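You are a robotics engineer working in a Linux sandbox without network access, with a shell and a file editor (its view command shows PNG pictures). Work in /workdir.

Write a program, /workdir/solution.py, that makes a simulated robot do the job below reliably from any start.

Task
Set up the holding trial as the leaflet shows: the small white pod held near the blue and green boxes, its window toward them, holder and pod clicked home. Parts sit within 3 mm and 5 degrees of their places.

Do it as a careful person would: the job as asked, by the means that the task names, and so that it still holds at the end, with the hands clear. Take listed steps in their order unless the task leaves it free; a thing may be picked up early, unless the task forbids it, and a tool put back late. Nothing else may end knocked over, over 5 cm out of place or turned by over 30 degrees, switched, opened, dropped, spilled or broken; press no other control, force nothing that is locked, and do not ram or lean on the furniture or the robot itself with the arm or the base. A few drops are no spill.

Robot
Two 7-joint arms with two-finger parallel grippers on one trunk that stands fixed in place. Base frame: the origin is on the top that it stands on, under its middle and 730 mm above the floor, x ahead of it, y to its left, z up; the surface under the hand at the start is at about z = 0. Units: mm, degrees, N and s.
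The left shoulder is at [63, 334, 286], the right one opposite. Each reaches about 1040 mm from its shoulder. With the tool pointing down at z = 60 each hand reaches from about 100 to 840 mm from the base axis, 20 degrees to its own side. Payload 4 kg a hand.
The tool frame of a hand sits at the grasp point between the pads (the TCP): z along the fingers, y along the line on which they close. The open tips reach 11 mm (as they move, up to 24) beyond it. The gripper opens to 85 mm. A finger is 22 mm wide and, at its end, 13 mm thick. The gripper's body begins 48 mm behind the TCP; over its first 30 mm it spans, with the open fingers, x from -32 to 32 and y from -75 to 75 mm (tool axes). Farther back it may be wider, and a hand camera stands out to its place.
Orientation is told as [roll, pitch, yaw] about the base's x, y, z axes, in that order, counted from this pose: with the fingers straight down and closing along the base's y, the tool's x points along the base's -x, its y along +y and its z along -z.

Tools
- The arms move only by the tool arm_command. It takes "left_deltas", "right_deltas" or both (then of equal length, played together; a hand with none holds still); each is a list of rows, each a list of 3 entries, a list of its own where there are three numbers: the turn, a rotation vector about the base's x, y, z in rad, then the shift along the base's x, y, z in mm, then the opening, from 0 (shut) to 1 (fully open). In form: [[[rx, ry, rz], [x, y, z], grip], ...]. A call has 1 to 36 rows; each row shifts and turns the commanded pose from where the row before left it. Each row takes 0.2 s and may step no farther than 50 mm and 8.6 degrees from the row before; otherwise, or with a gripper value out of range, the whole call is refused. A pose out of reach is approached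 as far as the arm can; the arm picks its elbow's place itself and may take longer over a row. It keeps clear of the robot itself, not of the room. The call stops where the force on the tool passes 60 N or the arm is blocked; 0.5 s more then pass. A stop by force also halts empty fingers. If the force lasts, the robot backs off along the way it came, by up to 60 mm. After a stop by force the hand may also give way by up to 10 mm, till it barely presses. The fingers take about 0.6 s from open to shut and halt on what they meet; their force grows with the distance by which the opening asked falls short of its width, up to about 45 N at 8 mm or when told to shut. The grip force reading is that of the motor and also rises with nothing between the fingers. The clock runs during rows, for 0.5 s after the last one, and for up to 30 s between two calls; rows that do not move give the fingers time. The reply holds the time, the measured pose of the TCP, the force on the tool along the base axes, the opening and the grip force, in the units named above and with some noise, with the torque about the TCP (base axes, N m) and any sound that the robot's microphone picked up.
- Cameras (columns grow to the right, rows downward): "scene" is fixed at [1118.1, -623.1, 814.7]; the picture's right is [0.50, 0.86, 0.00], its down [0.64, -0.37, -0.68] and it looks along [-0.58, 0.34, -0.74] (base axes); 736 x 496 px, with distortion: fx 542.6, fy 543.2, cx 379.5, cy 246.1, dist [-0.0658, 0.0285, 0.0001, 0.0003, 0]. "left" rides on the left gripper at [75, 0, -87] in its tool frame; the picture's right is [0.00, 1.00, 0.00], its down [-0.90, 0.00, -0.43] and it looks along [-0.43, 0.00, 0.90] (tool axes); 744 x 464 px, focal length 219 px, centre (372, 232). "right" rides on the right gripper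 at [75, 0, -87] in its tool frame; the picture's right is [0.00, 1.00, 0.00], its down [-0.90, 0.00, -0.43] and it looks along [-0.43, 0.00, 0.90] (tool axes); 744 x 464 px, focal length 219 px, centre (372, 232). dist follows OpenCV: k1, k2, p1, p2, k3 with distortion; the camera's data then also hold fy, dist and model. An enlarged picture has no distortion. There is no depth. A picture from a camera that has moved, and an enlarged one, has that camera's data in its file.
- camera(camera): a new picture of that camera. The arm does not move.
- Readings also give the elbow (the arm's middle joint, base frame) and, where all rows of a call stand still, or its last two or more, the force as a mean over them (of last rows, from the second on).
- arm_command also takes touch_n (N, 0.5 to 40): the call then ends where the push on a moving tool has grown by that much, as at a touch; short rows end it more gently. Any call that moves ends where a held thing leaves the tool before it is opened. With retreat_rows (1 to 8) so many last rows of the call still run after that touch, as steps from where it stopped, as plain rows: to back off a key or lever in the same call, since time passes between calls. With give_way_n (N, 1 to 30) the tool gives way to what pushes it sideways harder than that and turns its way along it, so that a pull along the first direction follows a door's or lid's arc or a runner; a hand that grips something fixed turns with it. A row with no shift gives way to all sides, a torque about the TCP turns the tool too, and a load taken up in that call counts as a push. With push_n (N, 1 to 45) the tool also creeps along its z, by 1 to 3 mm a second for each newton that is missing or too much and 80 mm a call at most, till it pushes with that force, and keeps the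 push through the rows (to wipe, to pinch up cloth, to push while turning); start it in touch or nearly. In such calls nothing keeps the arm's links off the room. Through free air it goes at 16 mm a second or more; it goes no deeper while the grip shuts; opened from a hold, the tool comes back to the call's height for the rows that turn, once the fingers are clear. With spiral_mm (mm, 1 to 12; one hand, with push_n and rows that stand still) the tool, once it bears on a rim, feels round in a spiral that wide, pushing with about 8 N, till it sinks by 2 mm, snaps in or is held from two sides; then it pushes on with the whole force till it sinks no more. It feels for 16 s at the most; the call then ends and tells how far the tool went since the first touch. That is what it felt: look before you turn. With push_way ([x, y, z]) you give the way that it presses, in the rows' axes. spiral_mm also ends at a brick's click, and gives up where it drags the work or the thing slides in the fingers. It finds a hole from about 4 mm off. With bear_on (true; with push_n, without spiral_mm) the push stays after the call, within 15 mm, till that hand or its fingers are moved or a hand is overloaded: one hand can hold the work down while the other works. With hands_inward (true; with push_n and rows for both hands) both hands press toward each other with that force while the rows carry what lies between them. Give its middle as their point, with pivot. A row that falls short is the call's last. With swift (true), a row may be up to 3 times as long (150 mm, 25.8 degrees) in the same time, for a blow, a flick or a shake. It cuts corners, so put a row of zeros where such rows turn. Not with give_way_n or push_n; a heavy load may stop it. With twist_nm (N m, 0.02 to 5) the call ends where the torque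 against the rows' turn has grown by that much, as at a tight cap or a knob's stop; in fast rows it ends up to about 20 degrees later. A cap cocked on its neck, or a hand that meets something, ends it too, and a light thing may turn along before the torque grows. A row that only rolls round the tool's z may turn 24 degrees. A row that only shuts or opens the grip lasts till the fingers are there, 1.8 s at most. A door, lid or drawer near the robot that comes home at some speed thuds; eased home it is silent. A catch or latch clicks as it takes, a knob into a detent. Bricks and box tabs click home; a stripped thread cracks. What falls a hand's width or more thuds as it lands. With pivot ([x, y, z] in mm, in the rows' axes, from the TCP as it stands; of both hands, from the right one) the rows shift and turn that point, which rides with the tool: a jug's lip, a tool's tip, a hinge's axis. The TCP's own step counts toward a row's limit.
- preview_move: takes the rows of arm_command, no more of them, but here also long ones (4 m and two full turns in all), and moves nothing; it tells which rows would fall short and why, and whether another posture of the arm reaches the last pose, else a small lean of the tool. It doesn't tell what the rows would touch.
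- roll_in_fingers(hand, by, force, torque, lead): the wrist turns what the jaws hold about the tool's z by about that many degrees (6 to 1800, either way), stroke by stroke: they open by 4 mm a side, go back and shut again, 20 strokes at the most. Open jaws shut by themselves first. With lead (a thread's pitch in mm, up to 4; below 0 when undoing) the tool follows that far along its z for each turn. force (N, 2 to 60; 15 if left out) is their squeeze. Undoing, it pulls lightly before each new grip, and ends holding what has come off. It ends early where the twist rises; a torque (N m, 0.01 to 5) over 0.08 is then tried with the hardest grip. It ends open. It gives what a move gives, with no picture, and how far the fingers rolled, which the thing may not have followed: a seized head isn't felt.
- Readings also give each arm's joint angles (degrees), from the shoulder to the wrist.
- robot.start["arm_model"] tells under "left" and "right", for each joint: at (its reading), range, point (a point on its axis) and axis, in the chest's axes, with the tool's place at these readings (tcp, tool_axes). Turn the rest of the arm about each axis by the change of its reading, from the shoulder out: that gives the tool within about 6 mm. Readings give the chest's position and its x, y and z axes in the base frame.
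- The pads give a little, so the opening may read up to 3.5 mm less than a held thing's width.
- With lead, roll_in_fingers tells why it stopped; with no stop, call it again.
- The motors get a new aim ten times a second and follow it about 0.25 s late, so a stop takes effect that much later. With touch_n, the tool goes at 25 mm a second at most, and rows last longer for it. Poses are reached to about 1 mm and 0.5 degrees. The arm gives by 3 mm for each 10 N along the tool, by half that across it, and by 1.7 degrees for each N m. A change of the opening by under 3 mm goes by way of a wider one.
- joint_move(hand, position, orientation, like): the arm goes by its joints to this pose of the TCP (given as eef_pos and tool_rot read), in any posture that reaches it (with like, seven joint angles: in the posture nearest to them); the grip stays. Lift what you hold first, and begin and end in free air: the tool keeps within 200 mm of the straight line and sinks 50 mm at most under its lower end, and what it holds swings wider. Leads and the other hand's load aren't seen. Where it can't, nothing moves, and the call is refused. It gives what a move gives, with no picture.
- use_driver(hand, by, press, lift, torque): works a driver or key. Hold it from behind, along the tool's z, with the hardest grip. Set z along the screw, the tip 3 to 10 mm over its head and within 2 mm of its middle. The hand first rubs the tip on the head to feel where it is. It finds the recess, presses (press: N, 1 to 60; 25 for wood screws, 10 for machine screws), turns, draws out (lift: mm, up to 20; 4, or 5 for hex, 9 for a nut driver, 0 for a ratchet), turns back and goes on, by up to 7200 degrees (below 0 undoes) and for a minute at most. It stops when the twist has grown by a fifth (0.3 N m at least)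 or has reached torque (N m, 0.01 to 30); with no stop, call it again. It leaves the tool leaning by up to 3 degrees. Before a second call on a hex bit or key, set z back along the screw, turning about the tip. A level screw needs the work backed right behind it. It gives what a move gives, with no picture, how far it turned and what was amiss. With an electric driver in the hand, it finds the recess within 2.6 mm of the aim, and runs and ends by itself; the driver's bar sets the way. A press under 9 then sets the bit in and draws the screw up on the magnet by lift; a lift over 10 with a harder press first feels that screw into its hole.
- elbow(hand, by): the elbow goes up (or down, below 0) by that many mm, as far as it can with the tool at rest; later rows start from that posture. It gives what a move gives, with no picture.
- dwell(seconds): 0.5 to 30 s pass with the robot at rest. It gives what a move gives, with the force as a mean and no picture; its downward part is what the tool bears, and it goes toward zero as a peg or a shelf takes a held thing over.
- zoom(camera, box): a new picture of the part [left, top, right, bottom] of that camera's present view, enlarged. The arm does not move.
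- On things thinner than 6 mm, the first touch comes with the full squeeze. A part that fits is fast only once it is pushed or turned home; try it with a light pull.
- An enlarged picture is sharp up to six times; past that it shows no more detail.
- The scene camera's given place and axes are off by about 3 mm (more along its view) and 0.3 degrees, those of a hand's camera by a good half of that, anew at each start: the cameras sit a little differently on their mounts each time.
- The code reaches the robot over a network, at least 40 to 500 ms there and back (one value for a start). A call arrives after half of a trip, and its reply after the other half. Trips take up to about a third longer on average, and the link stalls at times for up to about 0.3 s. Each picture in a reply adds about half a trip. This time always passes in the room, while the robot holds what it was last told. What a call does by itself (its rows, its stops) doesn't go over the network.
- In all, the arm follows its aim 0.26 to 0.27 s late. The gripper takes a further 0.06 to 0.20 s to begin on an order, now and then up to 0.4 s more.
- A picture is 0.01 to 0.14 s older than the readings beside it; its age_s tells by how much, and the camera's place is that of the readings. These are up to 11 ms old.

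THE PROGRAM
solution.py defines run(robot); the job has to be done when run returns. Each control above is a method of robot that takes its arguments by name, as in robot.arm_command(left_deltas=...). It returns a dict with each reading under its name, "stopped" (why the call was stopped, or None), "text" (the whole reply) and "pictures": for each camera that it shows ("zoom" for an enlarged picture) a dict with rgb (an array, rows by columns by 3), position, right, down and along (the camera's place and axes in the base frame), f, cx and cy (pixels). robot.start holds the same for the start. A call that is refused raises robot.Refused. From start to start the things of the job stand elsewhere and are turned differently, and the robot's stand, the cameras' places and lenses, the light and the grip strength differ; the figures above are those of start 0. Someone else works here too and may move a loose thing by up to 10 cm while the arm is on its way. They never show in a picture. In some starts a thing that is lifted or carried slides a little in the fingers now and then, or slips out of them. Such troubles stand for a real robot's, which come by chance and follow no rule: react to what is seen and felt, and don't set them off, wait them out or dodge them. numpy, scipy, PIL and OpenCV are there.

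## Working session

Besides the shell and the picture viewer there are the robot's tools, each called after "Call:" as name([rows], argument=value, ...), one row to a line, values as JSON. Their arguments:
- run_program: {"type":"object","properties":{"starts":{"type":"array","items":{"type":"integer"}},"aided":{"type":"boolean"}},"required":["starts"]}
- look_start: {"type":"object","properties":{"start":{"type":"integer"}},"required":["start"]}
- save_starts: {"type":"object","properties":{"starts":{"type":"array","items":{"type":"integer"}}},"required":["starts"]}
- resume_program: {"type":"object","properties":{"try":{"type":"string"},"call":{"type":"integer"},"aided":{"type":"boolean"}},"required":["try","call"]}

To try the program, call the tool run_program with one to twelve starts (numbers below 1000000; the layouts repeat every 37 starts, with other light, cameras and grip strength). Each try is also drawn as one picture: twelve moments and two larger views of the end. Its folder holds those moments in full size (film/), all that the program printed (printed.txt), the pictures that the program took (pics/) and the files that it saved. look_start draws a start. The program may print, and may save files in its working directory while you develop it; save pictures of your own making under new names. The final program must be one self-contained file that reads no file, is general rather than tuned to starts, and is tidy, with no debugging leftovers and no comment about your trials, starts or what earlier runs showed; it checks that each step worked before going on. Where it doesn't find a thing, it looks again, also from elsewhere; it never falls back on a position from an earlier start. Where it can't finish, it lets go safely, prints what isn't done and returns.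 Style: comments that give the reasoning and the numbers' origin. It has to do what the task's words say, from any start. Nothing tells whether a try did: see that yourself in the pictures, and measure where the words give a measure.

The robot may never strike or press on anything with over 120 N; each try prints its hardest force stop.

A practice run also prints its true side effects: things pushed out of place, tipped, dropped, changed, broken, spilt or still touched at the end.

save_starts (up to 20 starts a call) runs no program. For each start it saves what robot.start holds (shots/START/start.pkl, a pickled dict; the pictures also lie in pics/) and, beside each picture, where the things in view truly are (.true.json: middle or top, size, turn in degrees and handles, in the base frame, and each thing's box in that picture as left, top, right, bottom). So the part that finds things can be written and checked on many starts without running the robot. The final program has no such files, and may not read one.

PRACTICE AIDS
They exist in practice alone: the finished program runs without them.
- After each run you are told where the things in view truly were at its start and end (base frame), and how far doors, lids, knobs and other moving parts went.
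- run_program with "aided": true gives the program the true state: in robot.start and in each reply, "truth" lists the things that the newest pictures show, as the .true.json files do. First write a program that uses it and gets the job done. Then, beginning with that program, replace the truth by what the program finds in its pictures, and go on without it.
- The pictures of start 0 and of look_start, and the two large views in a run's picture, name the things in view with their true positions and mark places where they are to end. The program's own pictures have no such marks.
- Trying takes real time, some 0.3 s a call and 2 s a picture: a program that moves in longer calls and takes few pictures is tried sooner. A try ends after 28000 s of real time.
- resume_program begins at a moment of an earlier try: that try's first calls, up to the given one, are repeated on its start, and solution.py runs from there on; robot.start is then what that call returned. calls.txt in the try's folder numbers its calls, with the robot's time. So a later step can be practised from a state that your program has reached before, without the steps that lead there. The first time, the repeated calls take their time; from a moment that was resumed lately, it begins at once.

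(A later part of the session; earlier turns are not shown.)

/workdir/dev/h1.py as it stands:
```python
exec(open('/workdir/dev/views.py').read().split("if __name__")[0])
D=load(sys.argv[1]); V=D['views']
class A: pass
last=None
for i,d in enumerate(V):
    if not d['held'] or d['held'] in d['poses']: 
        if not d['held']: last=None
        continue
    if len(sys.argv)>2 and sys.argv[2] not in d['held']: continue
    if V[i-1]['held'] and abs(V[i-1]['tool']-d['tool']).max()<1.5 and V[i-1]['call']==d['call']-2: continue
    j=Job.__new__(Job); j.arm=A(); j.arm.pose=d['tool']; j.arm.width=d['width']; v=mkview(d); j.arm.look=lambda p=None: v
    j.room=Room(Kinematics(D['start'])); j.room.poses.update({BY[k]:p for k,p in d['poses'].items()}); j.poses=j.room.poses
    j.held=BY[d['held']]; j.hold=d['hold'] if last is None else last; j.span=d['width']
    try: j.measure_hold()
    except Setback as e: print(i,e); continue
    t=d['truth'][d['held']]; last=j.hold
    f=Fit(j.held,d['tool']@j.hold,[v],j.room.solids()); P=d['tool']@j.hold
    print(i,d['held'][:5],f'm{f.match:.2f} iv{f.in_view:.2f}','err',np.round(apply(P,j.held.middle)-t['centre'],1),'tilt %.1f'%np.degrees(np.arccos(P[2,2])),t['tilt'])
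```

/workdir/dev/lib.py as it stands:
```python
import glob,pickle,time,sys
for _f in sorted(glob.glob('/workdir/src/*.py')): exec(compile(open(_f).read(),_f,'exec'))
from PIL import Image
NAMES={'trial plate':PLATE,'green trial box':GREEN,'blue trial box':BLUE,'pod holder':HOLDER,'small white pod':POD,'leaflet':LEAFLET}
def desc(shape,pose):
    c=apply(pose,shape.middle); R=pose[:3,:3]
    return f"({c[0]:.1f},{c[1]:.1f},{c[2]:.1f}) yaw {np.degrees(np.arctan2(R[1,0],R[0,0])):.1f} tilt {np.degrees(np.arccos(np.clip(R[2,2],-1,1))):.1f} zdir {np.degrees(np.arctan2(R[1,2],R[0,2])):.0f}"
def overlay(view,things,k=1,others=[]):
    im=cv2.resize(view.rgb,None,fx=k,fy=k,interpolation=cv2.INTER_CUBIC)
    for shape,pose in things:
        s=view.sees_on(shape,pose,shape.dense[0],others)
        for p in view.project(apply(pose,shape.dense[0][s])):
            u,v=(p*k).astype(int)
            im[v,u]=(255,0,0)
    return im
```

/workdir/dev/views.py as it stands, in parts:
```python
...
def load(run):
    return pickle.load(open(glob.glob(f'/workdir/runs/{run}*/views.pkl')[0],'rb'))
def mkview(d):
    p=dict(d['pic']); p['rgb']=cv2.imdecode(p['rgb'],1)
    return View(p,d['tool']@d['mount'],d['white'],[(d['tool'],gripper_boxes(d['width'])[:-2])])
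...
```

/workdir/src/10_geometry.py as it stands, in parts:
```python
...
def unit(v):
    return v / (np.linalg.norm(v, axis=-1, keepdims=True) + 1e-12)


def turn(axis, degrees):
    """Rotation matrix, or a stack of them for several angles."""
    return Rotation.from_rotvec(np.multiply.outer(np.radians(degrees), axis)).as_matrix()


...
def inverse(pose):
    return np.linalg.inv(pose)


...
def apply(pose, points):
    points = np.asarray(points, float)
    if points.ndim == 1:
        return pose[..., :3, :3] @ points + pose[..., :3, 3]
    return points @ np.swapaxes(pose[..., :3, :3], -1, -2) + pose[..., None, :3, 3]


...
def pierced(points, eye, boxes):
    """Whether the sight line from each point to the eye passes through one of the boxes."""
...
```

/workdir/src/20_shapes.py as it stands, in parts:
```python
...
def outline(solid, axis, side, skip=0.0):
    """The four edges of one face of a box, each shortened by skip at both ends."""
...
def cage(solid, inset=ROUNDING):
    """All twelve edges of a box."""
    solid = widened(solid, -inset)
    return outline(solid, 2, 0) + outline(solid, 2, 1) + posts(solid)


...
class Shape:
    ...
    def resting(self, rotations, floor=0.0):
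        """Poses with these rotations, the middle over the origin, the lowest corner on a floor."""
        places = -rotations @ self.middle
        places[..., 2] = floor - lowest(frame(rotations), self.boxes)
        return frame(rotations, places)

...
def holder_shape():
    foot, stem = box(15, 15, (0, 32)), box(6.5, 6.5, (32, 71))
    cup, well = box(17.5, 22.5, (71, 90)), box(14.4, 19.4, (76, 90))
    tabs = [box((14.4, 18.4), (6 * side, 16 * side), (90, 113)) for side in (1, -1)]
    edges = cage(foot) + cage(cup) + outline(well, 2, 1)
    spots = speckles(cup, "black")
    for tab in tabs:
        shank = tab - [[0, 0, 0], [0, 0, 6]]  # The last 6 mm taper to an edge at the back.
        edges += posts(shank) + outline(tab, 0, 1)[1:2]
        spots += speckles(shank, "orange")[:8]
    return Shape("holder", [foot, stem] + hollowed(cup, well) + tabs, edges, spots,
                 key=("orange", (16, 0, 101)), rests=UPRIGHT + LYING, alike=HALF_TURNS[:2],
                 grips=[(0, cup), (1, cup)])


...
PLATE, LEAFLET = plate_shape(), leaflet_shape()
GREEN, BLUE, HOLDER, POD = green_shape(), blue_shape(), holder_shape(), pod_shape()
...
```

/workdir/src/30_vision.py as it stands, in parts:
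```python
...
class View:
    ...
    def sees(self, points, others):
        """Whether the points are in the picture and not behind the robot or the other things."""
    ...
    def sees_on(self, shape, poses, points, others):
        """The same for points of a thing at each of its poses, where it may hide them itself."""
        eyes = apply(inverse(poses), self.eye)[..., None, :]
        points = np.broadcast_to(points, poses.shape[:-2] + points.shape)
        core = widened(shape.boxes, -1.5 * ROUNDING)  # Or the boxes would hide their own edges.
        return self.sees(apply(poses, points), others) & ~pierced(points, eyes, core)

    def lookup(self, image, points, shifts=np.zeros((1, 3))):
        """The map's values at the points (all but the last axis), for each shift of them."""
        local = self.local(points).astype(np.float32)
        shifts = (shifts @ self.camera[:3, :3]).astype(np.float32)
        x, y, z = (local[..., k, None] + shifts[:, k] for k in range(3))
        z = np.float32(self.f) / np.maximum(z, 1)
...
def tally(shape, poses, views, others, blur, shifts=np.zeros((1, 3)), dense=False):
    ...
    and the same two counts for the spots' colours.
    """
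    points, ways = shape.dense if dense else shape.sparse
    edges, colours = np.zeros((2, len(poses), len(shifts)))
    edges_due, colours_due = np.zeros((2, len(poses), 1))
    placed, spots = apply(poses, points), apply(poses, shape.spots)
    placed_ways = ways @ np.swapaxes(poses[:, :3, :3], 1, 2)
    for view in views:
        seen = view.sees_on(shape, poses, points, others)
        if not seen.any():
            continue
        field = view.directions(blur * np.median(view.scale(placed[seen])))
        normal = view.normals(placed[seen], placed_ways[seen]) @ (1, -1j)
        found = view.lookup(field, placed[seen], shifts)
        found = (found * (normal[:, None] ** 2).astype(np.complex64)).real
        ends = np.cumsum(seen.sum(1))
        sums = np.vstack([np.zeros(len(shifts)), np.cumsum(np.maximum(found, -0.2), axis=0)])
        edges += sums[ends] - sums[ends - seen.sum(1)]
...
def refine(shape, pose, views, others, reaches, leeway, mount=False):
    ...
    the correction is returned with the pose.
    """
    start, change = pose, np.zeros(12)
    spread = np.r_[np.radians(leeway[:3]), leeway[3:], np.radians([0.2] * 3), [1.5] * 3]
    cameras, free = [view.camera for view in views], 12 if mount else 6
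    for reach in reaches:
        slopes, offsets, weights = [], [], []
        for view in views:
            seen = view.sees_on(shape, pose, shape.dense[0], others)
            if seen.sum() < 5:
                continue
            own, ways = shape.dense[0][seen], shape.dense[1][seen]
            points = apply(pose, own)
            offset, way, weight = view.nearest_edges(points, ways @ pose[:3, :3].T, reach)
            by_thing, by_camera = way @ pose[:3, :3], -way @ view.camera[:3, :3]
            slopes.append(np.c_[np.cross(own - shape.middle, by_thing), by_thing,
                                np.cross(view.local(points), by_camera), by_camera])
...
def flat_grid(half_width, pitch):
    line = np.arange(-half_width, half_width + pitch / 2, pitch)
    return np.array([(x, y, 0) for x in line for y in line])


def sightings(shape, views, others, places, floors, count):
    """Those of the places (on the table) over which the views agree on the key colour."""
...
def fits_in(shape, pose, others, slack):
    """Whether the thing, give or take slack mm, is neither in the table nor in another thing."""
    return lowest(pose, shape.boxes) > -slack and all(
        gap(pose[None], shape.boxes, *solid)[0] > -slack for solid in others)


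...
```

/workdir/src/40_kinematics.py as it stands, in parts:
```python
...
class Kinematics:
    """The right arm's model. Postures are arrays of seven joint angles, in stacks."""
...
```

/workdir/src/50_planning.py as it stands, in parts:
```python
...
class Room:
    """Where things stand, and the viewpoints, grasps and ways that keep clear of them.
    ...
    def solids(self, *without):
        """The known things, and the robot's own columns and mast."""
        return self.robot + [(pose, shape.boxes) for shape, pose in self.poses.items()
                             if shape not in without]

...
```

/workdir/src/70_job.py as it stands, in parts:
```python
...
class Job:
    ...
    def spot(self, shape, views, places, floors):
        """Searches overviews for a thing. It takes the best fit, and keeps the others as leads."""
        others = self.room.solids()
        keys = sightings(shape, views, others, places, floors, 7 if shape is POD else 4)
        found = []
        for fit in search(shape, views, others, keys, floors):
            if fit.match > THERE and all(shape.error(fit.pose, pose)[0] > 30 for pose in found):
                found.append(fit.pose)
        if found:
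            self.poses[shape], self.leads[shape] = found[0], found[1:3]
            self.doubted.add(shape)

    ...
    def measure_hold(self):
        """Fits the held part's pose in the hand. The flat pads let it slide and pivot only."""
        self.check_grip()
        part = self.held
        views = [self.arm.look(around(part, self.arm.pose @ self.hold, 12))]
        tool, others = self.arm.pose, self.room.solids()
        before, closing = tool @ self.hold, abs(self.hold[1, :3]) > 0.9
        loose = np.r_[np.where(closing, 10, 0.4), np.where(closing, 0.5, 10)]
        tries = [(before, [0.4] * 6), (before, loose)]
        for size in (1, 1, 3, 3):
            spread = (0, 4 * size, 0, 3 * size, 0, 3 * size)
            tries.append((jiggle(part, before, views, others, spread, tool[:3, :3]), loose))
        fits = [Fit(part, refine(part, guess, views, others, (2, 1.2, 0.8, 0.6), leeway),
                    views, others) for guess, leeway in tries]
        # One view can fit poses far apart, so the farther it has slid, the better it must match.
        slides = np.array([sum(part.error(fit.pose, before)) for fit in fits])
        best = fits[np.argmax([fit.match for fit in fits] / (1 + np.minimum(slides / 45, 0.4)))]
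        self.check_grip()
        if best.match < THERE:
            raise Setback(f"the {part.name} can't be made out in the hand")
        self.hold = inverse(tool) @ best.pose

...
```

```bash
cd /workdir && for r in runs/018* runs/019*; do echo $r; grep -E "search (leafl|pod)" $r/log.txt | head -3 | cut -c1-200; done; OMP_NUM_THREADS=1 python dev/views.py 019_start13 0r 1r 2r 3r
```

```text
runs/018_start0
  42.1 c13   search leafl v[0, 1, 2, 3] m0.60 e2568 iv2.4 (319.3,-613.2,102.1) y135.7 t60.1 T(345, -588, 133) y136 t0 rival m0.10 e10  2s
  42.1 c13   search pod v[0, 1, 2, 3] m0.51 e608 iv2.5 (515.7,-121.8,15.2) y163.3 t91.5 T(516, -119, 14) y-149 t90 rival m0.52 e548  15s
 387.0 c165   search pod v[33, 34] m0.58 e394 iv1.5 (515.5,-118.8,15.1) y67.9 t87.8 T(516, -119, 14) y-149 t90 rival m0.41 e232  4s
runs/018_start29
  39.3 c13   search leafl v[0, 1, 2, 3] m0.64 e3574 iv2.6 (385.1,-566.0,99.0) y138.4 t60.1 T(410, -538, 133) y138 t0 rival m0.12 e255  3s
  39.3 c13   search pod v[0, 1, 2, 3] m0.52 e511 iv2.2 (570.2,-159.5,28.0) y167.8 t2.0 T(569, -158, 30) y166 t0 rival m0.54 e469  13s
 463.9 c213   search pod v[40, 41] m0.69 e526 iv1.5 (569.1,-158.4,30.8) y166.6 t0.0 T(569, -158, 30) y166 t0 rival m0.54 e331  3s
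runs/019_start13
  43.0 c13   search leafl v[0, 1, 2, 3] m0.11 e-15 iv0.2 (662.9,-548.8,98.5) y45.4 t59.5 T(362, -587, 133) y134 t0 rival m0.10 e-42  7s
  43.0 c13   search pod v[0, 1, 2, 3] m0.33 e160 iv1.6 (500.5,-637.8,23.3) y166.8 t94.8 T(268, -174, 34) y132 t0 rival m0.32 e136  37s
 558.1 c237   search leafl v[45, 46, 47, 48] m0.61 e2534 iv2.2 (316.8,-632.0,99.0) y138.6 t59.4 T(341, -604, 133) y138 t0 rival m0.18 e-186  3s
runs/019_start2
  40.6 c13   search leafl v[0, 1, 2, 3] m0.06 e-67 iv0.2 (688.6,-513.5,124.4) y37.2 t59.6 T(342, -562, 133) y135 t0 rival m0.03 e-149  10s
  40.6 c13   search pod v[0, 1, 2, 3] m0.54 e497 iv2.0 (629.6,-222.8,31.7) y134.2 t0.6 T(631, -222, 30) y128 t0 rival m0.57 e494  51s
 425.2 c184   search pod v[36, 37] m0.59 e428 iv1.5 (630.6,-222.3,29.9) y127.5 t0.6 T(631, -222, 30) y128 t0 rival m0.47 e266  6s
runs/019_start26
  40.2 c13   search leafl v[0, 1, 2, 3] m0.53 e2672 iv2.8 (296.4,-544.8,101.0) y135.6 t60.6 T(324, -517, 133) y136 t0 rival m0.11 e-517  9s
  40.2 c13   search pod v[0, 1, 2, 3] m0.57 e660 iv2.3 (276.9,-14.7,33.2) y-89.9 t2.4 T(281, -17, 34) y-90 t0 rival m0.58 e585  45s
 365.0 c167   search pod v[33, 34] m0.61 e531 iv1.5 (280.2,-17.0,34.3) y-90.1 t0.5 T(281, -17, 34) y-90 t0 rival m0.41 e382  9s
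runs/019_start30
  41.6 c13   search leafl v[0, 1, 2, 3] m0.67 e3578 iv2.6 (337.6,-568.7,101.1) y135.5 t59.3 T(363, -543, 133) y136 t0 rival m0.13 e8  9s
  41.6 c13   search pod v[0, 1, 2, 3] m0.55 e770 iv3.0 (472.3,-279.0,26.2) y-30.0 t77.3 T(472, -278, 23) y-45 t76 rival m0.54 e576  53s
 399.7 c171   search pod v[33, 34] m0.73 e527 iv1.4 (471.7,-278.4,22.6) y-46.1 t75.4 T(472, -278, 23) y-45 t76 rival m0.48 e305  12s
runs/019_start33
  40.4 c13   search leafl v[0, 1, 2, 3] m0.58 e2726 iv2.6 (331.2,-563.9,96.7) y134.6 t60.5 T(357, -539, 133) y134 t0 rival m0.15 e-150  10s
  40.4 c13   search pod v[0, 1, 2, 3] m0.38 e378 iv3.1 (407.5,-103.9,30.4) y47.4 t10.9 T(411, -106, 33) y50 t9 rival m0.39 e376  47s
 482.3 c206   search pod v[40, 41] m0.42 e290 iv1.5 (411.0,-106.5,32.1) y50.1 t9.3 T(411, -106, 33) y50 t9 rival m0.42 e258  7s
runs/019_start9
  43.0 c13   search leafl v[0, 1, 2, 3] m0.17 e77 iv0.1 (-86.5,-277.7,100.6) y-82.6 t60.3  rival m0.15 e57  6s
  43.0 c13   search pod v[0, 1, 2, 3] m0.51 e667 iv3.2 (351.4,-171.8,24.7) y124.7 t0.9 T(350, -171, 30) y122 t0 rival m0.40 e428  45s
 292.5 c117   search leafl v[19, 20, 21, 22] m0.12 e39 iv0.0 (-134.6,-366.7,98.2) y-95.8 t60.0 T(-132, -263, 133) y90 t0 rival m0.14 e-6  2s
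```

View /workdir/v.png

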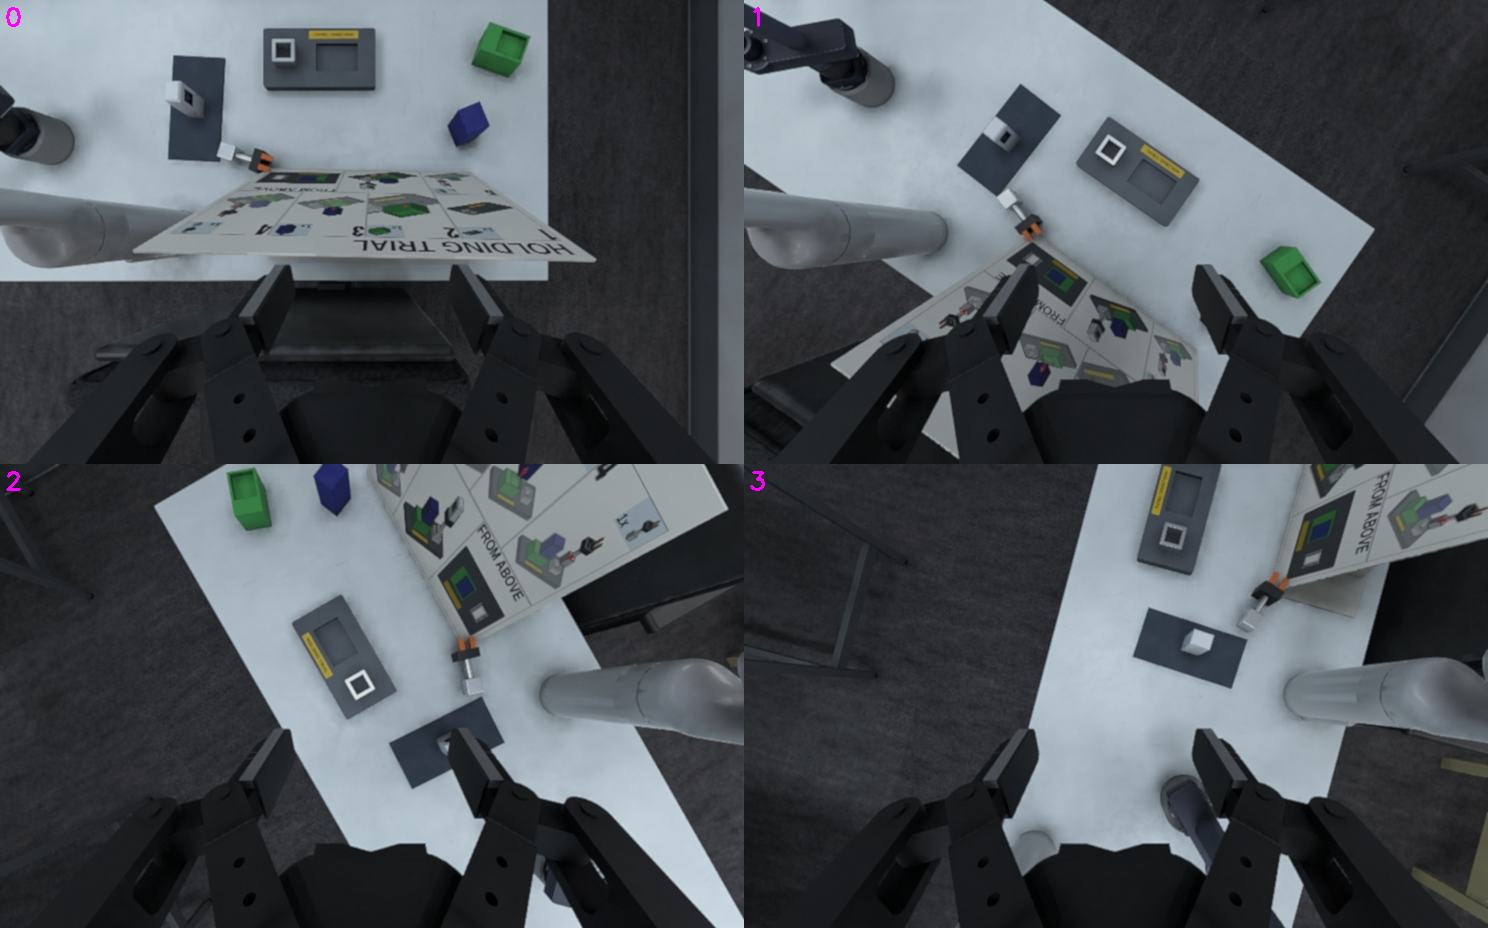

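```bash
cd /workdir && ls runs | sed 's/_start/ /' | awk '{a[$1]=a[$1]" "$2} END{for(k in a) print k, a[k]}' | sort; ls dev; ls runs/005* 2>/dev/null | head -20
```

```text
003  4
004  4
005  4
006  4
007  18 3
008  4
009  0 1 13 14 2 26 28 30 33 5 8 9
010  4
011  29
012  29
013  29
014  29
015  29
016  29
017  29
018  0 29
019  13 2 26 30 33 9
aid.py
dims.py
dims2.py
h1.py
h2.py
h3.py
h4.py
lg.py
lib.py
p1.py
sum.sh
t1.py
t2.py
t3.py
t4.py
trace.py
v1.py
views.py
x1.py
x2.py
x3.py
x4.py
x5.py
x6.py
x7.py
xlib.py
calls.txt
film
film.png
leaf.png
leaf1.png
leaf2.png
leaf3.png
leaf4.png
pics
printed.txt
solution.py
```

```bash
cd /workdir && cat > dev/l1.py <<'E'
exec(open('/workdir/dev/views.py').read().split("if __name__")[0])
for run in sys.argv[1:]:
    D=load(run); views=[mkview(d) for d in D['views'][:4]]
    room=Room(Kinematics(D['start'])); room.poses[PLATE]=D['views'][4]['poses']['plate']
    places = room.model.base + (350, 50, 0) + flat_grid(640, 8)
    t=D['views'][-1]['truth'].get('leaflet'); t0=D['views'][3]['truth'].get('leaflet',t)
    print(run,t0 and (t0['centre'],t0['yaw']))
    print(np.round(sightings(LEAFLET,views,room.solids(),places,(0,),10)).tolist())
    if t0:
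        R=turn(Z,t0['yaw'])@turn(X,60); P=LEAFLET.resting(R); 
        print('key approx',np.round(apply(P,LEAFLET.key_point)+np.array(t0['centre'])*(1,1,0)+turn(Z,t0['yaw'])@(0,36,0)))
E
OMP_NUM_THREADS=1 python dev/l1.py 019_start13 019_start2/ 019_start9 018_start0 019_start30 2>&1 | tail -20
```

```text
019_start13 ([362.0, -587.0, 133.0], 134.0)
[[670.0, -467.0, 0.0], [626.0, -564.0, 0.0], [677.0, -508.0, 0.0], [657.0, -566.0, 0.0], [391.0, -622.0, 0.0], [346.0, -615.0, 0.0], [343.0, -542.0, 0.0], [659.0, -414.0, 0.0], [282.0, -453.0, 0.0], [639.0, -533.0, 0.0]]
key approx [ 394. -625.  177.]
Traceback (most recent call last):
  File "/workdir/dev/l1.py", line 3, in <module>
    D=load(run); views=[mkview(d) for d in D['views'][:4]]
  File "<string>", line 4, in load
IndexError: list index out of range
```

```bash
cd /workdir && sed -n '40,140p' runs/019_start13/log.txt | grep -v "posture fix" | cut -c1-230
```

```text
 331.2 c127   search holde v[24, 25] m0.79 e822 iv1.3 (271.8,-333.5,17.7) y110.2 t87.7 T(272, -333, 17) y118 t88 rival m0.43 e486  6s
 331.2 c127   transfer w45 tilt 48->40 tip [ 4.  0. 70.] to (472.6,-239.8,72.5) y135.1 t0.0 q [[-35, 51, 0, 115, -23, 61, -8], [43, 35, 0, 124, 68, 44, -148]] 1s
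 346.3 c133   confirm holde v26 m0.70 iv0.56 moved [0.4 0.5] (271.9,-333.6,18.0) y114.2 t88.1 T(272, -333, 17) y118 t88
 356.9 c139   hold v27 m0.55 change [0.1 0.  0.2] [ 0.  -0.1 -0. ] (272.1,-332.6,46.9) y118.7 t88.5 T(272, -332, 46) y126 t88 4s
 368.4 c143   hold v28 m0.50 change [0. 0. 0.] [ 0.   0.1 -0. ] (473.3,-240.8,108.3) y135.1 t0.1 T(474, -241, 108) y135 t0 4s
 371.6 c145   confirm plate v29 m0.82 iv0.35 moved [0.5 0.1] (519.1,-286.6,17.0) y135.0 t0.0 T(520, -286, 17) y135 t0
 373.8 c147     arm_command {'touch_n': 5} heard None stopped in row 15 : the force on the tool changed by as mu [460.0, -226.8, 121.4] w 44.6 
 377.5 c148     arm_command {'push_n': 8, 'spiral_mm': 3} heard None stopped in row 3 : it sank and bears again, or is held fro [459.0, -226.1, 108.9] w 44.6 [-0.6, 0.0, -5.8]
 382.7 c150   hold v30 m0.65 change [-8.4 -0.  13.4] [ 0.   2.2 -0. ] (473.9,-241.1,62.8) y135.0 t2.1 T(473, -240, 78) y135 t0 3s
 391.3 c155   hold v31 m0.69 change [ 0.1 -0.  -0. ] [ 0.   0.1 -0. ] (474.0,-241.1,61.4) y134.9 t1.2 T(473, -240, 76) y135 t1 4s
 391.3 c155   push_home False snapped False err place [11.2  1.3] F [0.1, 0.8, 0.0]
 400.2 c160   hold v32 m0.66 change [-1.5 -0.  -0.8] [ 0.  -1.9 -0. ] (471.4,-238.5,107.1) y134.9 t1.9 T(472, -239, 122) y135 t2 4s
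 403.3 c162   confirm plate v33 m0.81 iv0.38 moved [0.3 0.1] (519.5,-286.4,17.0) y135.0 t0.1 T(520, -286, 17) y135 t0
 412.9 c166   hold v34 m0.61 change [-0.  0.  0.] [ 0. -0.  0.] (472.4,-239.6,68.5) y134.9 t0.1 T(473, -239, 84) y135 t0 5s
 421.9 c171   hold v35 m0.62 change [-0.1 -0.  -0. ] [-0.  -0.2 -0. ] (472.3,-239.3,58.7) y134.9 t0.1 T(472, -239, 74) y135 t0 3s
 421.9 c171   push_home False snapped False err place [13.9  0.2] F [0.7, 0.2, -0.6]
 430.7 c176   hold v36 m0.60 change [0.1 0.  0.1] [ 0.   0.2 -0. ] (472.4,-239.4,107.3) y134.9 t0.2 T(473, -239, 123) y135 t0 3s
 434.1 c178   confirm plate v37 m0.82 iv0.37 moved [0.7 0.1] (519.0,-286.4,17.0) y135.0 t0.0 T(520, -286, 17) y135 t0
 443.7 c182   hold v38 m0.60 change [-0.  0. -0.] [-0. -0.  0.] (472.4,-239.6,68.1) y134.9 t0.2 T(472, -239, 84) y135 t0 3s
 446.7 c184     arm_command {'touch_n': 24} heard snap None [458.9, -225.3, 104.8] w 44.6 
 452.3 c187   hold v39 m0.60 change [0.3 0.  0.3] [ 0.   0.6 -0. ] (472.8,-239.7,58.2) y134.9 t0.8 T(472, -239, 74) y135 t0 6s
 452.3 c187   push_home False snapped True err place [14.3  0.8] F [0.1, -0.2, 0.5]
 452.3 c188     arm_command {} heard pop None [459.2, -225.2, 135.1] w 44.6 
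 460.9 c192   hold v40 m0.63 change [-0.3  0.  -0.4] [-0.  -0.7  0. ] (471.9,-239.5,107.3) y135.0 t0.7 T(472, -239, 123) y135 t1 3s
 463.8 c194   confirm plate v41 m0.82 iv0.36 moved [0.4 0.1] (519.3,-286.7,17.0) y135.0 t0.1 T(520, -286, 17) y135 t0
 473.5 c198   hold v42 m0.59 change [-0.1  0.   0. ] [-0. -0.  0.] (472.4,-239.4,68.3) y134.9 t0.1 T(472, -239, 84) y135 t0 5s
 476.9 c200     arm_command {'touch_n': 24} heard snap None [458.5, -225.3, 104.7] w 44.6 
 482.5 c203   hold v43 m0.58 change [-0.  -0.  -0.1] [-0.   0.1  0.1] (472.2,-239.3,58.3) y134.7 t0.5 T(472, -239, 74) y135 t1 4s
 482.5 c203   push_home False snapped True err place [14.2  0.6] F [1.1, 0.3, -0.5]
 482.5 c204     arm_command {} heard pop None [458.6, -225.1, 134.8] w 44.6 
 485.6 c204 !! SETBACK in insert : the holder doesn't go into the plate
 502.0 c209   hold v44 m0.56 change [ 0.3 -0.   0.6] [ 0.   0.9 -0. ] (448.9,-478.2,76.1) y-90.0 t1.0 T(449, -479, 92) y-90 t0 4s
 505.2 c211     arm_command {'touch_n': 3} heard None stopped in row 19 : the force on the tool changed by as mu [449.2, -497.7, 88.3] w 44.6 
 515.5 c213 overview (0,)
 558.1 c237   search leafl v[45, 46, 47, 48] m0.61 e2534 iv2.2 (316.8,-632.0,99.0) y138.6 t59.4 T(341, -604, 133) y138 t0 rival m0.18 e-186  3s
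 558.1 c237   search holde v[45, 46, 47, 48] m0.44 e861 iv2.3 (449.7,-479.8,56.7) y-88.6 t0.1 T(449, -480, 57) y-90 t0 rival m0.21 e401  7s
 558.1 c237   search pod v[45, 46, 47, 48] m0.65 e868 iv2.6 (268.2,-174.5,33.6) y133.2 t3.0 T(268, -174, 34) y132 t0 rival m0.51 e569  18s
 558.1 c237 STEP blue box
 616.2 c250 STEP holder
 639.6 c262   search holde v[51, 52] m0.82 e838 iv1.3 (449.3,-479.5,56.5) y-90.0 t0.2 T(449, -480, 57) y-90 t0 rival m0.32 e374  4s
 639.6 c262   transfer w45 tilt 0->0 tip [ 0.  0. 71.] to (472.6,-239.8,72.5) y135.1 t0.0 q [[-21, 31, 0, 109, 0, 40, 111], [12, 30, 0, 108, 0, 42, -57]] 2s
 660.2 c269   confirm holde v53 m0.79 iv0.59 moved [0.4 0.3] (449.7,-479.5,56.7) y-90.0 t0.2 T(449, -480, 57) y-90 t0
 670.8 c275   hold v54 m0.72 change [-0.   0.1 -0.1] [-0.1 -0.3 -0.1] (449.6,-479.4,87.4) y-89.7 t0.2 T(450, -479, 87) y-90 t0 3s
 684.1 c279   hold v55 m0.76 change [ 0.1  0.  -0.2] [0.  0.  0.1] (472.9,-239.3,107.6) y134.8 t0.1 T(473, -239, 107) y135 t0 4s
 687.5 c281   confirm plate v56 m0.84 iv0.46 moved [0.2 0.1] (519.6,-286.7,17.1) y135.1 t0.1 T(520, -286, 17) y135 t0
 689.6 c283     arm_command {'touch_n': 5} heard None stopped in row 15 : the force on the tool changed by as mu [472.6, -238.8, 126.0] w 44.7 
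 693.4 c284     arm_command {'push_n': 8, 'spiral_mm': 3} heard None stopped in row 3 : it sank and bears again, or is held fro [473.9, -238.4, 114.5] w 44.7 [1.2, 0.4, -11.4]
 698.5 c286   hold v57 m0.74 change [-0.1  0.1  0. ] [-0.1 -0.1  0. ] (473.3,-238.9,78.2) y135.0 t1.2 T(473, -239, 78) y135 t1 4s
 701.7 c288     arm_command {'touch_n': 24} heard snap stopped in row 13 : the force on the tool changed by as mu [473.2, -239.3, 109.5] w 44.7 
 706.4 c290   hold v58 m0.73 change [-0.1  0.   0. ] [-0.1 -0.1 -0. ] (472.7,-239.3,73.1) y135.0 t0.3 T(473, -239, 73) y135 t0 4s
 706.4 c290   push_home True snapped True err place [0.7 0.3] F [-1.1, -0.1, 0.6]
 715.1 c294   confirm holde v59 m0.81 iv0.52 moved [0.3 0.3] (472.5,-239.6,72.8) y135.0 t0.2 T(473, -239, 73) y135 t0
 715.1 c294 STEP pod
 739.0 c306   search pod v[60, 61] m0.74 e610 iv1.5 (268.7,-173.6,34.9) y131.7 t0.3 T(268, -174, 34) y132 t0 rival m0.62 e402  7s
 739.0 c306   transfer w38 tilt 0->0 tip [-10.   0.  28.] to (473.0,-239.7,122.0) y135.0 t0.2 q [[34, 25, 0, 140, -1, 15, -82], [11, 27, 0, 104, 0, 49, -56]] 2s
 767.9 c314   confirm pod v62 m0.71 iv0.70 moved [0.6 0.3] (268.1,-173.7,35.0) y131.9 t0.1 T(268, -174, 34) y132 t0
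 778.0 c320   hold v63 m0.74 change [-0.   0.1  0.1] [-0.  -0.1 -0. ] (267.7,-173.3,65.4) y131.8 t0.2 T(268, -173, 65) y132 t0 3s
 786.1 c323   hold v64 m0.73 change [-0.   0.   0.1] [-0.   0.1 -0. ] (472.3,-240.0,177.6) y135.1 t0.3 T(472, -240, 177) y135 t0 3s
 788.8 c325   confirm holde v65 m0.70 iv0.29 moved [0.3 0.2] (472.2,-239.6,72.8) y135.0 t0.4 T(473, -239, 73) y135 t0
 798.7 c328     arm_command {'touch_n': 5} heard snap stopped in row 3 : the force on the tool changed by as muc [480.1, -246.5, 145.2] w 37.8 
 801.4 c330   hold v66 m0.69 change [ 0. -0.  0.] [ 0.   0.1 -0. ] (472.9,-239.5,123.0) y135.1 t0.2 T(473, -240, 122) y135 t0 3s
 804.1 c332     arm_command {'touch_n': 24} heard None stopped in row 10 : the force on the tool changed by as mu [480.7, -246.9, 144.8] w 37.8 
 808.3 c334   hold v67 m0.68 change [0. 0. 0.] [ 0.   0.1 -0. ] (473.4,-239.9,122.6) y135.1 t0.3 T(473, -240, 122) y135 t0 3s
 808.3 c334   push_home True snapped True err place [1.  0.3] F [0.0, -0.9, 0.4]
 816.4 c338   confirm pod v68 m0.83 iv0.61 moved [0.4 0.5] (473.3,-239.8,122.1) y134.9 t0.6 T(473, -240, 122) y135 t0
 816.4 c338 STEP blue box
 842.7 c350 STEP pod
 862.9 c362 END {'green': ((545, -312, 30), 135.0, 0), 'blue ': ((536, -303, 74), 135.0, 0), 'holde': ((473, -239, 73), 135.0, 0), 'pod': ((473, -240, 122), 135.0, 0), 'leafl': ((341, -604, 133), 138.0, 0), 'plate': ((520, -286, 1
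```

```bash
cd /workdir && OMP_NUM_THREADS=1 python dev/views.py 019_start13 27r 27 28r 28 30r 30
```

```text
(no output)
```

View /workdir/v.png

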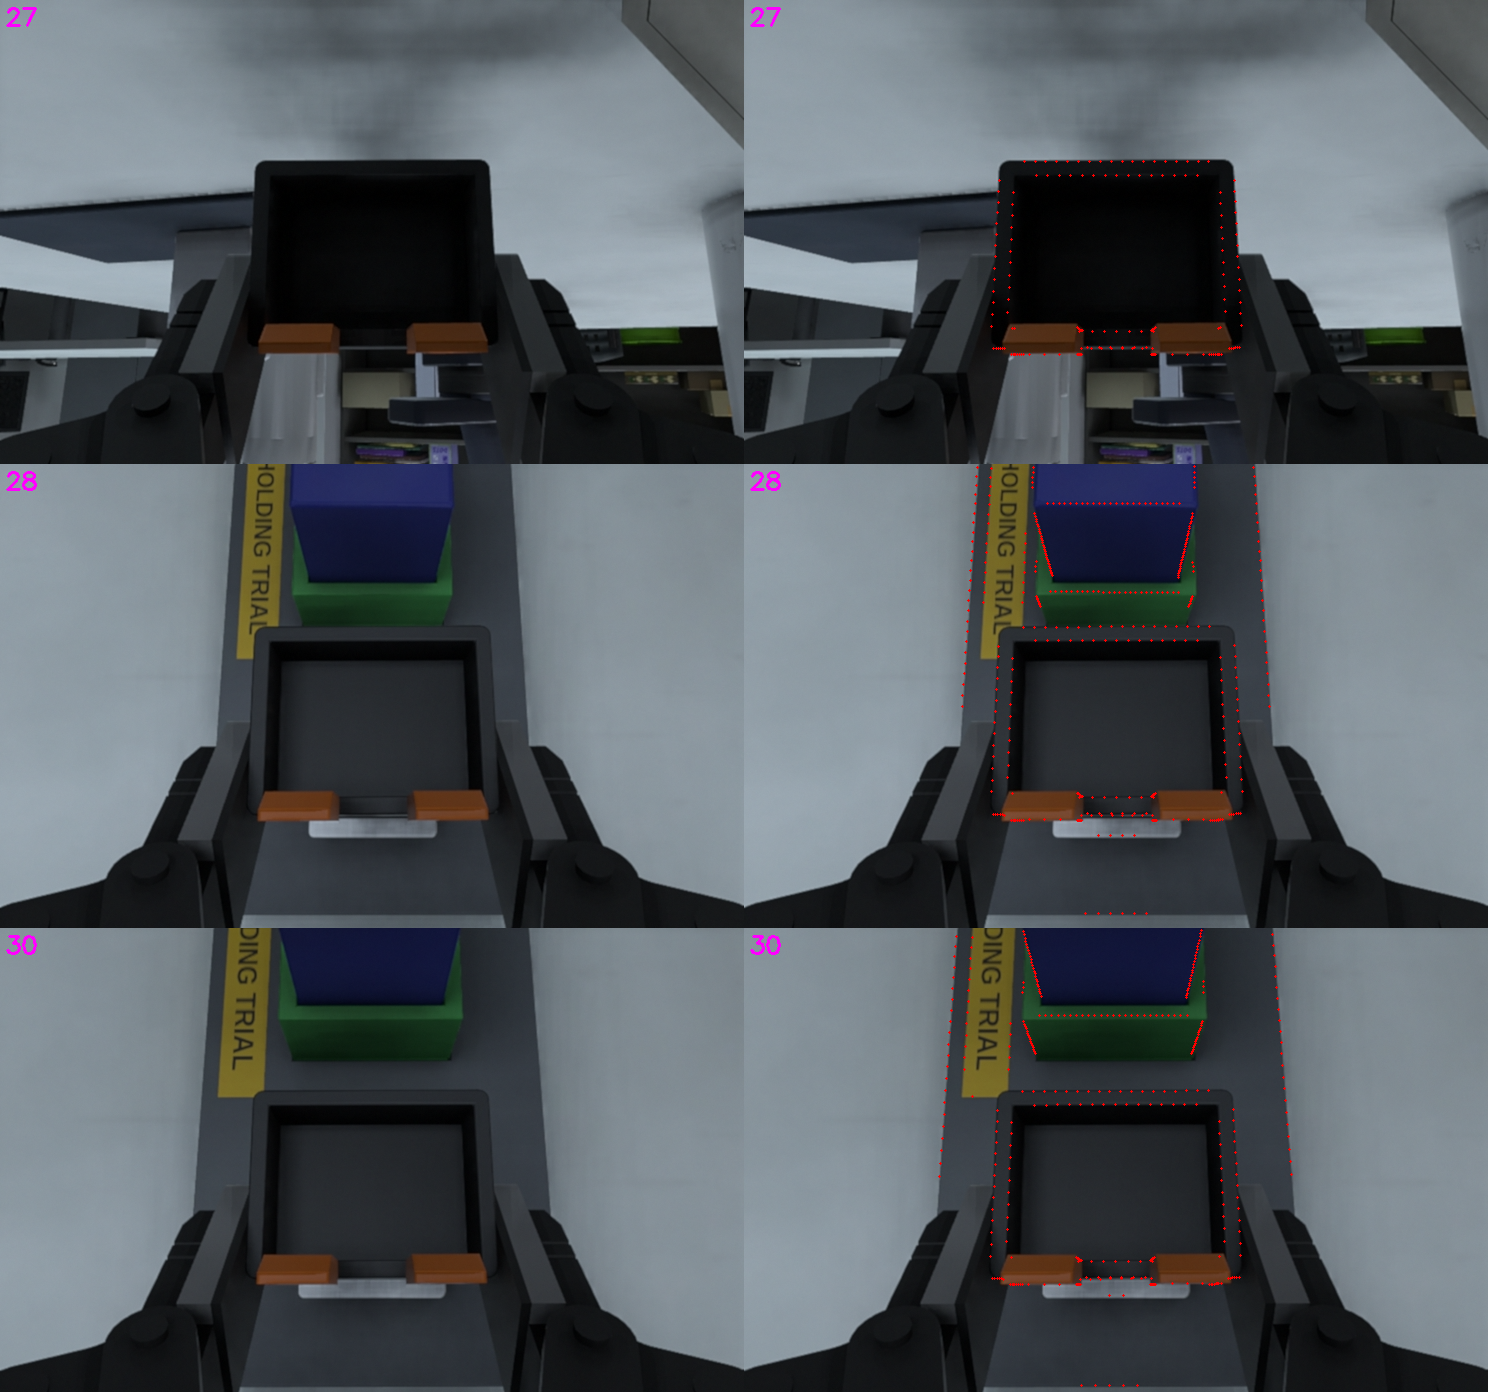

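```bash
cd /workdir && cp -r src src_019 && python - <<'E'
import re
p='src/30_vision.py'; s=open(p).read()
s=s.replace('''        return self.sees(apply(poses, points), others) & ~pierced(points, eyes, core)
''','''        return self.sees(apply(poses, points), others) & ~pierced(points, eyes, core)

    def sees_edges(self, shape, poses, points, ways, others):
        """The same for points on edges. One within 20 degrees of the sight line is a mere dot."""
        sight = unit(apply(inverse(poses), self.eye)[..., None, :] - points)
        return self.sees_on(shape, poses, points, others) & (abs((sight * ways).sum(-1)) < 0.94)
''')
s=s.replace("seen = view.sees_on(shape, poses, points, others)\n        if not seen.any()","seen = view.sees_edges(shape, poses, points, ways, others)\n        if not seen.any()")
s=s.replace("seen = view.sees_on(shape, pose, shape.dense[0], others)","seen = view.sees_edges(shape, pose, *shape.dense, others)")
open(p,'w').write(s)
p='src/20_shapes.py'; s=open(p).read()
s=s.replace("edges = cage(foot) + cage(cup) + outline(well, 2, 1)","edges = cage(foot) + cage(cup) + outline(well, 2, 1) + outline(well, 2, 0)")
open(p,'w').write(s)
p='src/70_job.py'; s=open(p).read()
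s=s.replace("7 if shape is POD else 4","{LEAFLET: 20, POD: 7}.get(shape, 4)")
s=s.replace('''        # One view can fit poses far apart, so''','''        fits = [fit for fit in fits if fits_in(part, fit.pose, others, 4)] or fits[:1]
        # One view can fit poses far apart, so''')
open(p,'w').write(s)
E
sed -i 's#runs/{run}\*/views.pkl#runs/{run}/views.pkl#' dev/views.py
(OMP_NUM_THREADS=1 python dev/h1.py 019_start13 holder > /tmp/a.txt 2>&1 &  OMP_NUM_THREADS=1 python dev/h1.py 019_start9 holder > /tmp/b.txt 2>&1; wait); cat /tmp/a.txt /tmp/b.txt
```

```text
27 holde m0.57 iv0.39 err [ 0.4 -1.2  0.4] tilt 92.4 88
28 holde m0.57 iv0.39 err [-0.4 -0.1  0.9] tilt 3.7 0
30 holde m0.67 iv0.34 err [-1.1  0.8  0.2] tilt 1.8 0
31 holde m0.67 iv0.32 err [-0.9  0.7  0.9] tilt 2.6 1
32 holde m0.66 iv0.34 err [-0.9  0.8  0.9] tilt 3.5 2
34 holde m0.68 iv0.32 err [-1.3  0.1  0.3] tilt 1.7 0
35 holde m0.68 iv0.32 err [-0.4  0.4  0.5] tilt 1.6 0
36 holde m0.67 iv0.34 err [-1.3  0.3 -0. ] tilt 1.4 0
38 holde m0.70 iv0.32 err [-0.3  0.1 -0.1] tilt 1.5 0
39 holde m0.67 iv0.32 err [-0.2  0.3  0. ] tilt 1.5 0
40 holde m0.68 iv0.34 err [-0.6 -0.   0. ] tilt 2.2 1
42 holde m0.68 iv0.32 err [-0.3  0.3  0.2] tilt 1.6 0
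43 holde m0.69 iv0.32 err [-0.6  0.4  0.1] tilt 1.3 1
44 holde m0.67 iv0.34 err [-0.1 -0.7 -0.1] tilt 1.5 0
54 holde m0.65 iv0.52 err [-0.4 -0.5  0.2] tilt 0.1 0
55 holde m0.68 iv0.51 err [-0.2 -0.1  0.2] tilt 0.1 0
57 holde m0.68 iv0.48 err [ 0.2  0.2 -0. ] tilt 1.2 1
58 holde m0.66 iv0.47 err [-0.4 -0.3 -0.1] tilt 0.3 0
36 holde m0.73 iv0.48 err [0.5 0.3 0.3] tilt 0.4 1
37 holde m0.63 iv0.48 err [0.2 0.3 0.4] tilt 0.3 0
41 holde m0.69 iv0.49 err [-0.2 -0.3  0.4] tilt 0.8 1
42 holde m0.61 iv0.49 err [ 0.1 -0.6  0.9] tilt 0.3 0
44 holde m0.59 iv0.47 err [ 0.4 -0.2 -0.5] tilt 2.2 3
45 holde m0.61 iv0.47 err [0.5 0.1 0.6] tilt 0.9 1
47 holde m0.55 iv0.42 err [0.  0.  0.1] tilt 0.5 1
48 holde m0.61 iv0.31 err [ 1.7  0.5 -0.5] tilt 1.0 2
49 holde m0.57 iv0.36 err [ 0.5  0.3 -0.4] tilt 2.4 2
51 holde m0.61 iv0.36 err [ 0.5  0.1 -0.2] tilt 0.4 1
61 holde m0.68 iv0.49 err [-0.4  0.3  0.1] tilt 0.4 0
62 holde m0.58 iv0.49 err [-0.2  0.3  0.7] tilt 0.3 0
64 holde m0.61 iv0.44 err [ 0.4 -0.5  0.3] tilt 0.2 0
65 holde m0.57 iv0.31 err [-2.   0.6 -2.9] tilt 0.5 1
66 holde m0.62 iv0.37 err [-2.3  0.2 -2.6] tilt 3.2 3
68 holde m0.60 iv0.34 err [-2.5  0.5 -2.6] tilt 1.2 2
69 holde m0.62 iv0.25 err [-2.1 -0.2 -2.3] tilt 1.9 3
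70 holde m0.63 iv0.31 err [-2.  -0.1 -2.1] tilt 0.3 1
72 holde m0.53 iv0.31 err [-1.9  0.2 -2.6] tilt 0.1 1
82 holde m0.64 iv0.45 err [ 0.1 -0.5 -0.2] tilt 0.7 1
83 holde m0.59 iv0.46 err [0.4 0.4 0.2] tilt 0.7 1
85 holde m0.62 iv0.41 err [ 0.5 -0.1 -0. ] tilt 1.0 1
86 holde m0.63 iv0.34 err [ 0.6  0.4 -0.4] tilt 0.3 0
87 holde m0.64 iv0.37 err [0.  0.1 0.1] tilt 1.1 1
89 holde m0.58 iv0.34 err [ 0.7 -0.2  0.4] tilt 1.2 1
90 holde m0.54 iv0.24 err [-2.  -0.3 -2.6] tilt 1.6 3
91 holde m0.59 iv0.30 err [-2.9 -0.4 -2.5] tilt 0.8 1
93 holde m0.56 iv0.24 err [-2.2 -0.3 -2.2] tilt 0.6 2
94 holde m0.44 iv0.23 err [ -4.7  -9.2 -11.1] tilt 1.6 4
104 holde m0.65 iv0.49 err [-0.  -0.3  0. ] tilt 0.3 0
105 holde m0.61 iv0.48 err [-0.4  0.2 -0.2] tilt 0.4 0
107 holde m0.60 iv0.42 err [1.1 0.1 0.1] tilt 0.3 0
108 holde m0.60 iv0.32 err [ 0.5 -0.4  0. ] tilt 1.6 2
109 holde m0.56 iv0.37 err [0.1 0.1 0.4] tilt 4.5 4
111 holde m0.57 iv0.32 err [-1.  -0.1  0.3] tilt 1.9 1
112 holde m0.57 iv0.24 err [-4.1 -0.1 -5.2] tilt 0.7 3
113 holde m0.60 iv0.29 err [ 0.1 -0.4  0.1] tilt 0.8 1
115 holde m0.58 iv0.29 err [ 0.9 -0.1  0.9] tilt 1.7 1
125 holde m0.67 iv0.46 err [-0.5  0.   0.7] tilt 0.5 1
126 holde m0.55 iv0.48 err [-0.  -0.4 -0.3] tilt 0.5 1
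128 holde m0.56 iv0.44 err [ 0.6  0.2 -0.4] tilt 0.5 0
129 holde m0.54 iv0.32 err [-4.   0.1 -5.5] tilt 0.1 2
130 holde m0.63 iv0.36 err [-2.1 -0.1 -2.5] tilt 1.1 2
132 holde m0.60 iv0.33 err [-2.2 -0.3 -2.7] tilt 1.0 2
133 holde m0.55 iv0.25 err [-3.3  0.1 -3.5] tilt 1.7 4
134 holde m0.60 iv0.28 err [-3.5  0.2 -4.3] tilt 1.4 1
136 holde m0.60 iv0.28 err [ 2.8 -0.3 -3.8] tilt 0.8 1
146 holde m0.64 iv0.48 err [0.2 0.7 0.3] tilt 0.5 0
147 holde m0.61 iv0.49 err [-0.  -0.7  0.3] tilt 0.3 0
149 holde m0.59 iv0.41 err [-0.  -0.8  0.4] tilt 0.9 2
150 holde m0.65 iv0.43 err [ 0.1 -0.5 -0.2] tilt 0.8 1
152 holde m0.59 iv0.40 err [-0.3 -0.4  0.3] tilt 0.4 0
153 the holder can't be made out in the hand
154 holde m0.61 iv0.32 err [1.8 0.3 2. ] tilt 0.1 1
156 holde m0.62 iv0.29 err [ 3.2 -0.2  3.4] tilt 0.2 1
157 holde m0.54 iv0.17 err [1.7 0.8 1.1] tilt 0.6 0
158 holde m0.52 iv0.23 err [ 2.  -0.2  2. ] tilt 0.1 1
160 holde m0.60 iv0.23 err [-2.5 -1.6  2.9] tilt 0.5 1
170 holde m0.73 iv0.49 err [-0.8  0.1  0.2] tilt 0.5 0
171 holde m0.56 iv0.49 err [-0.1  0.1  0.1] tilt 0.6 0
173 holde m0.60 iv0.45 err [ 0.2 -0.5  0.6] tilt 0.7 0
174 the holder can't be made out in the hand
```

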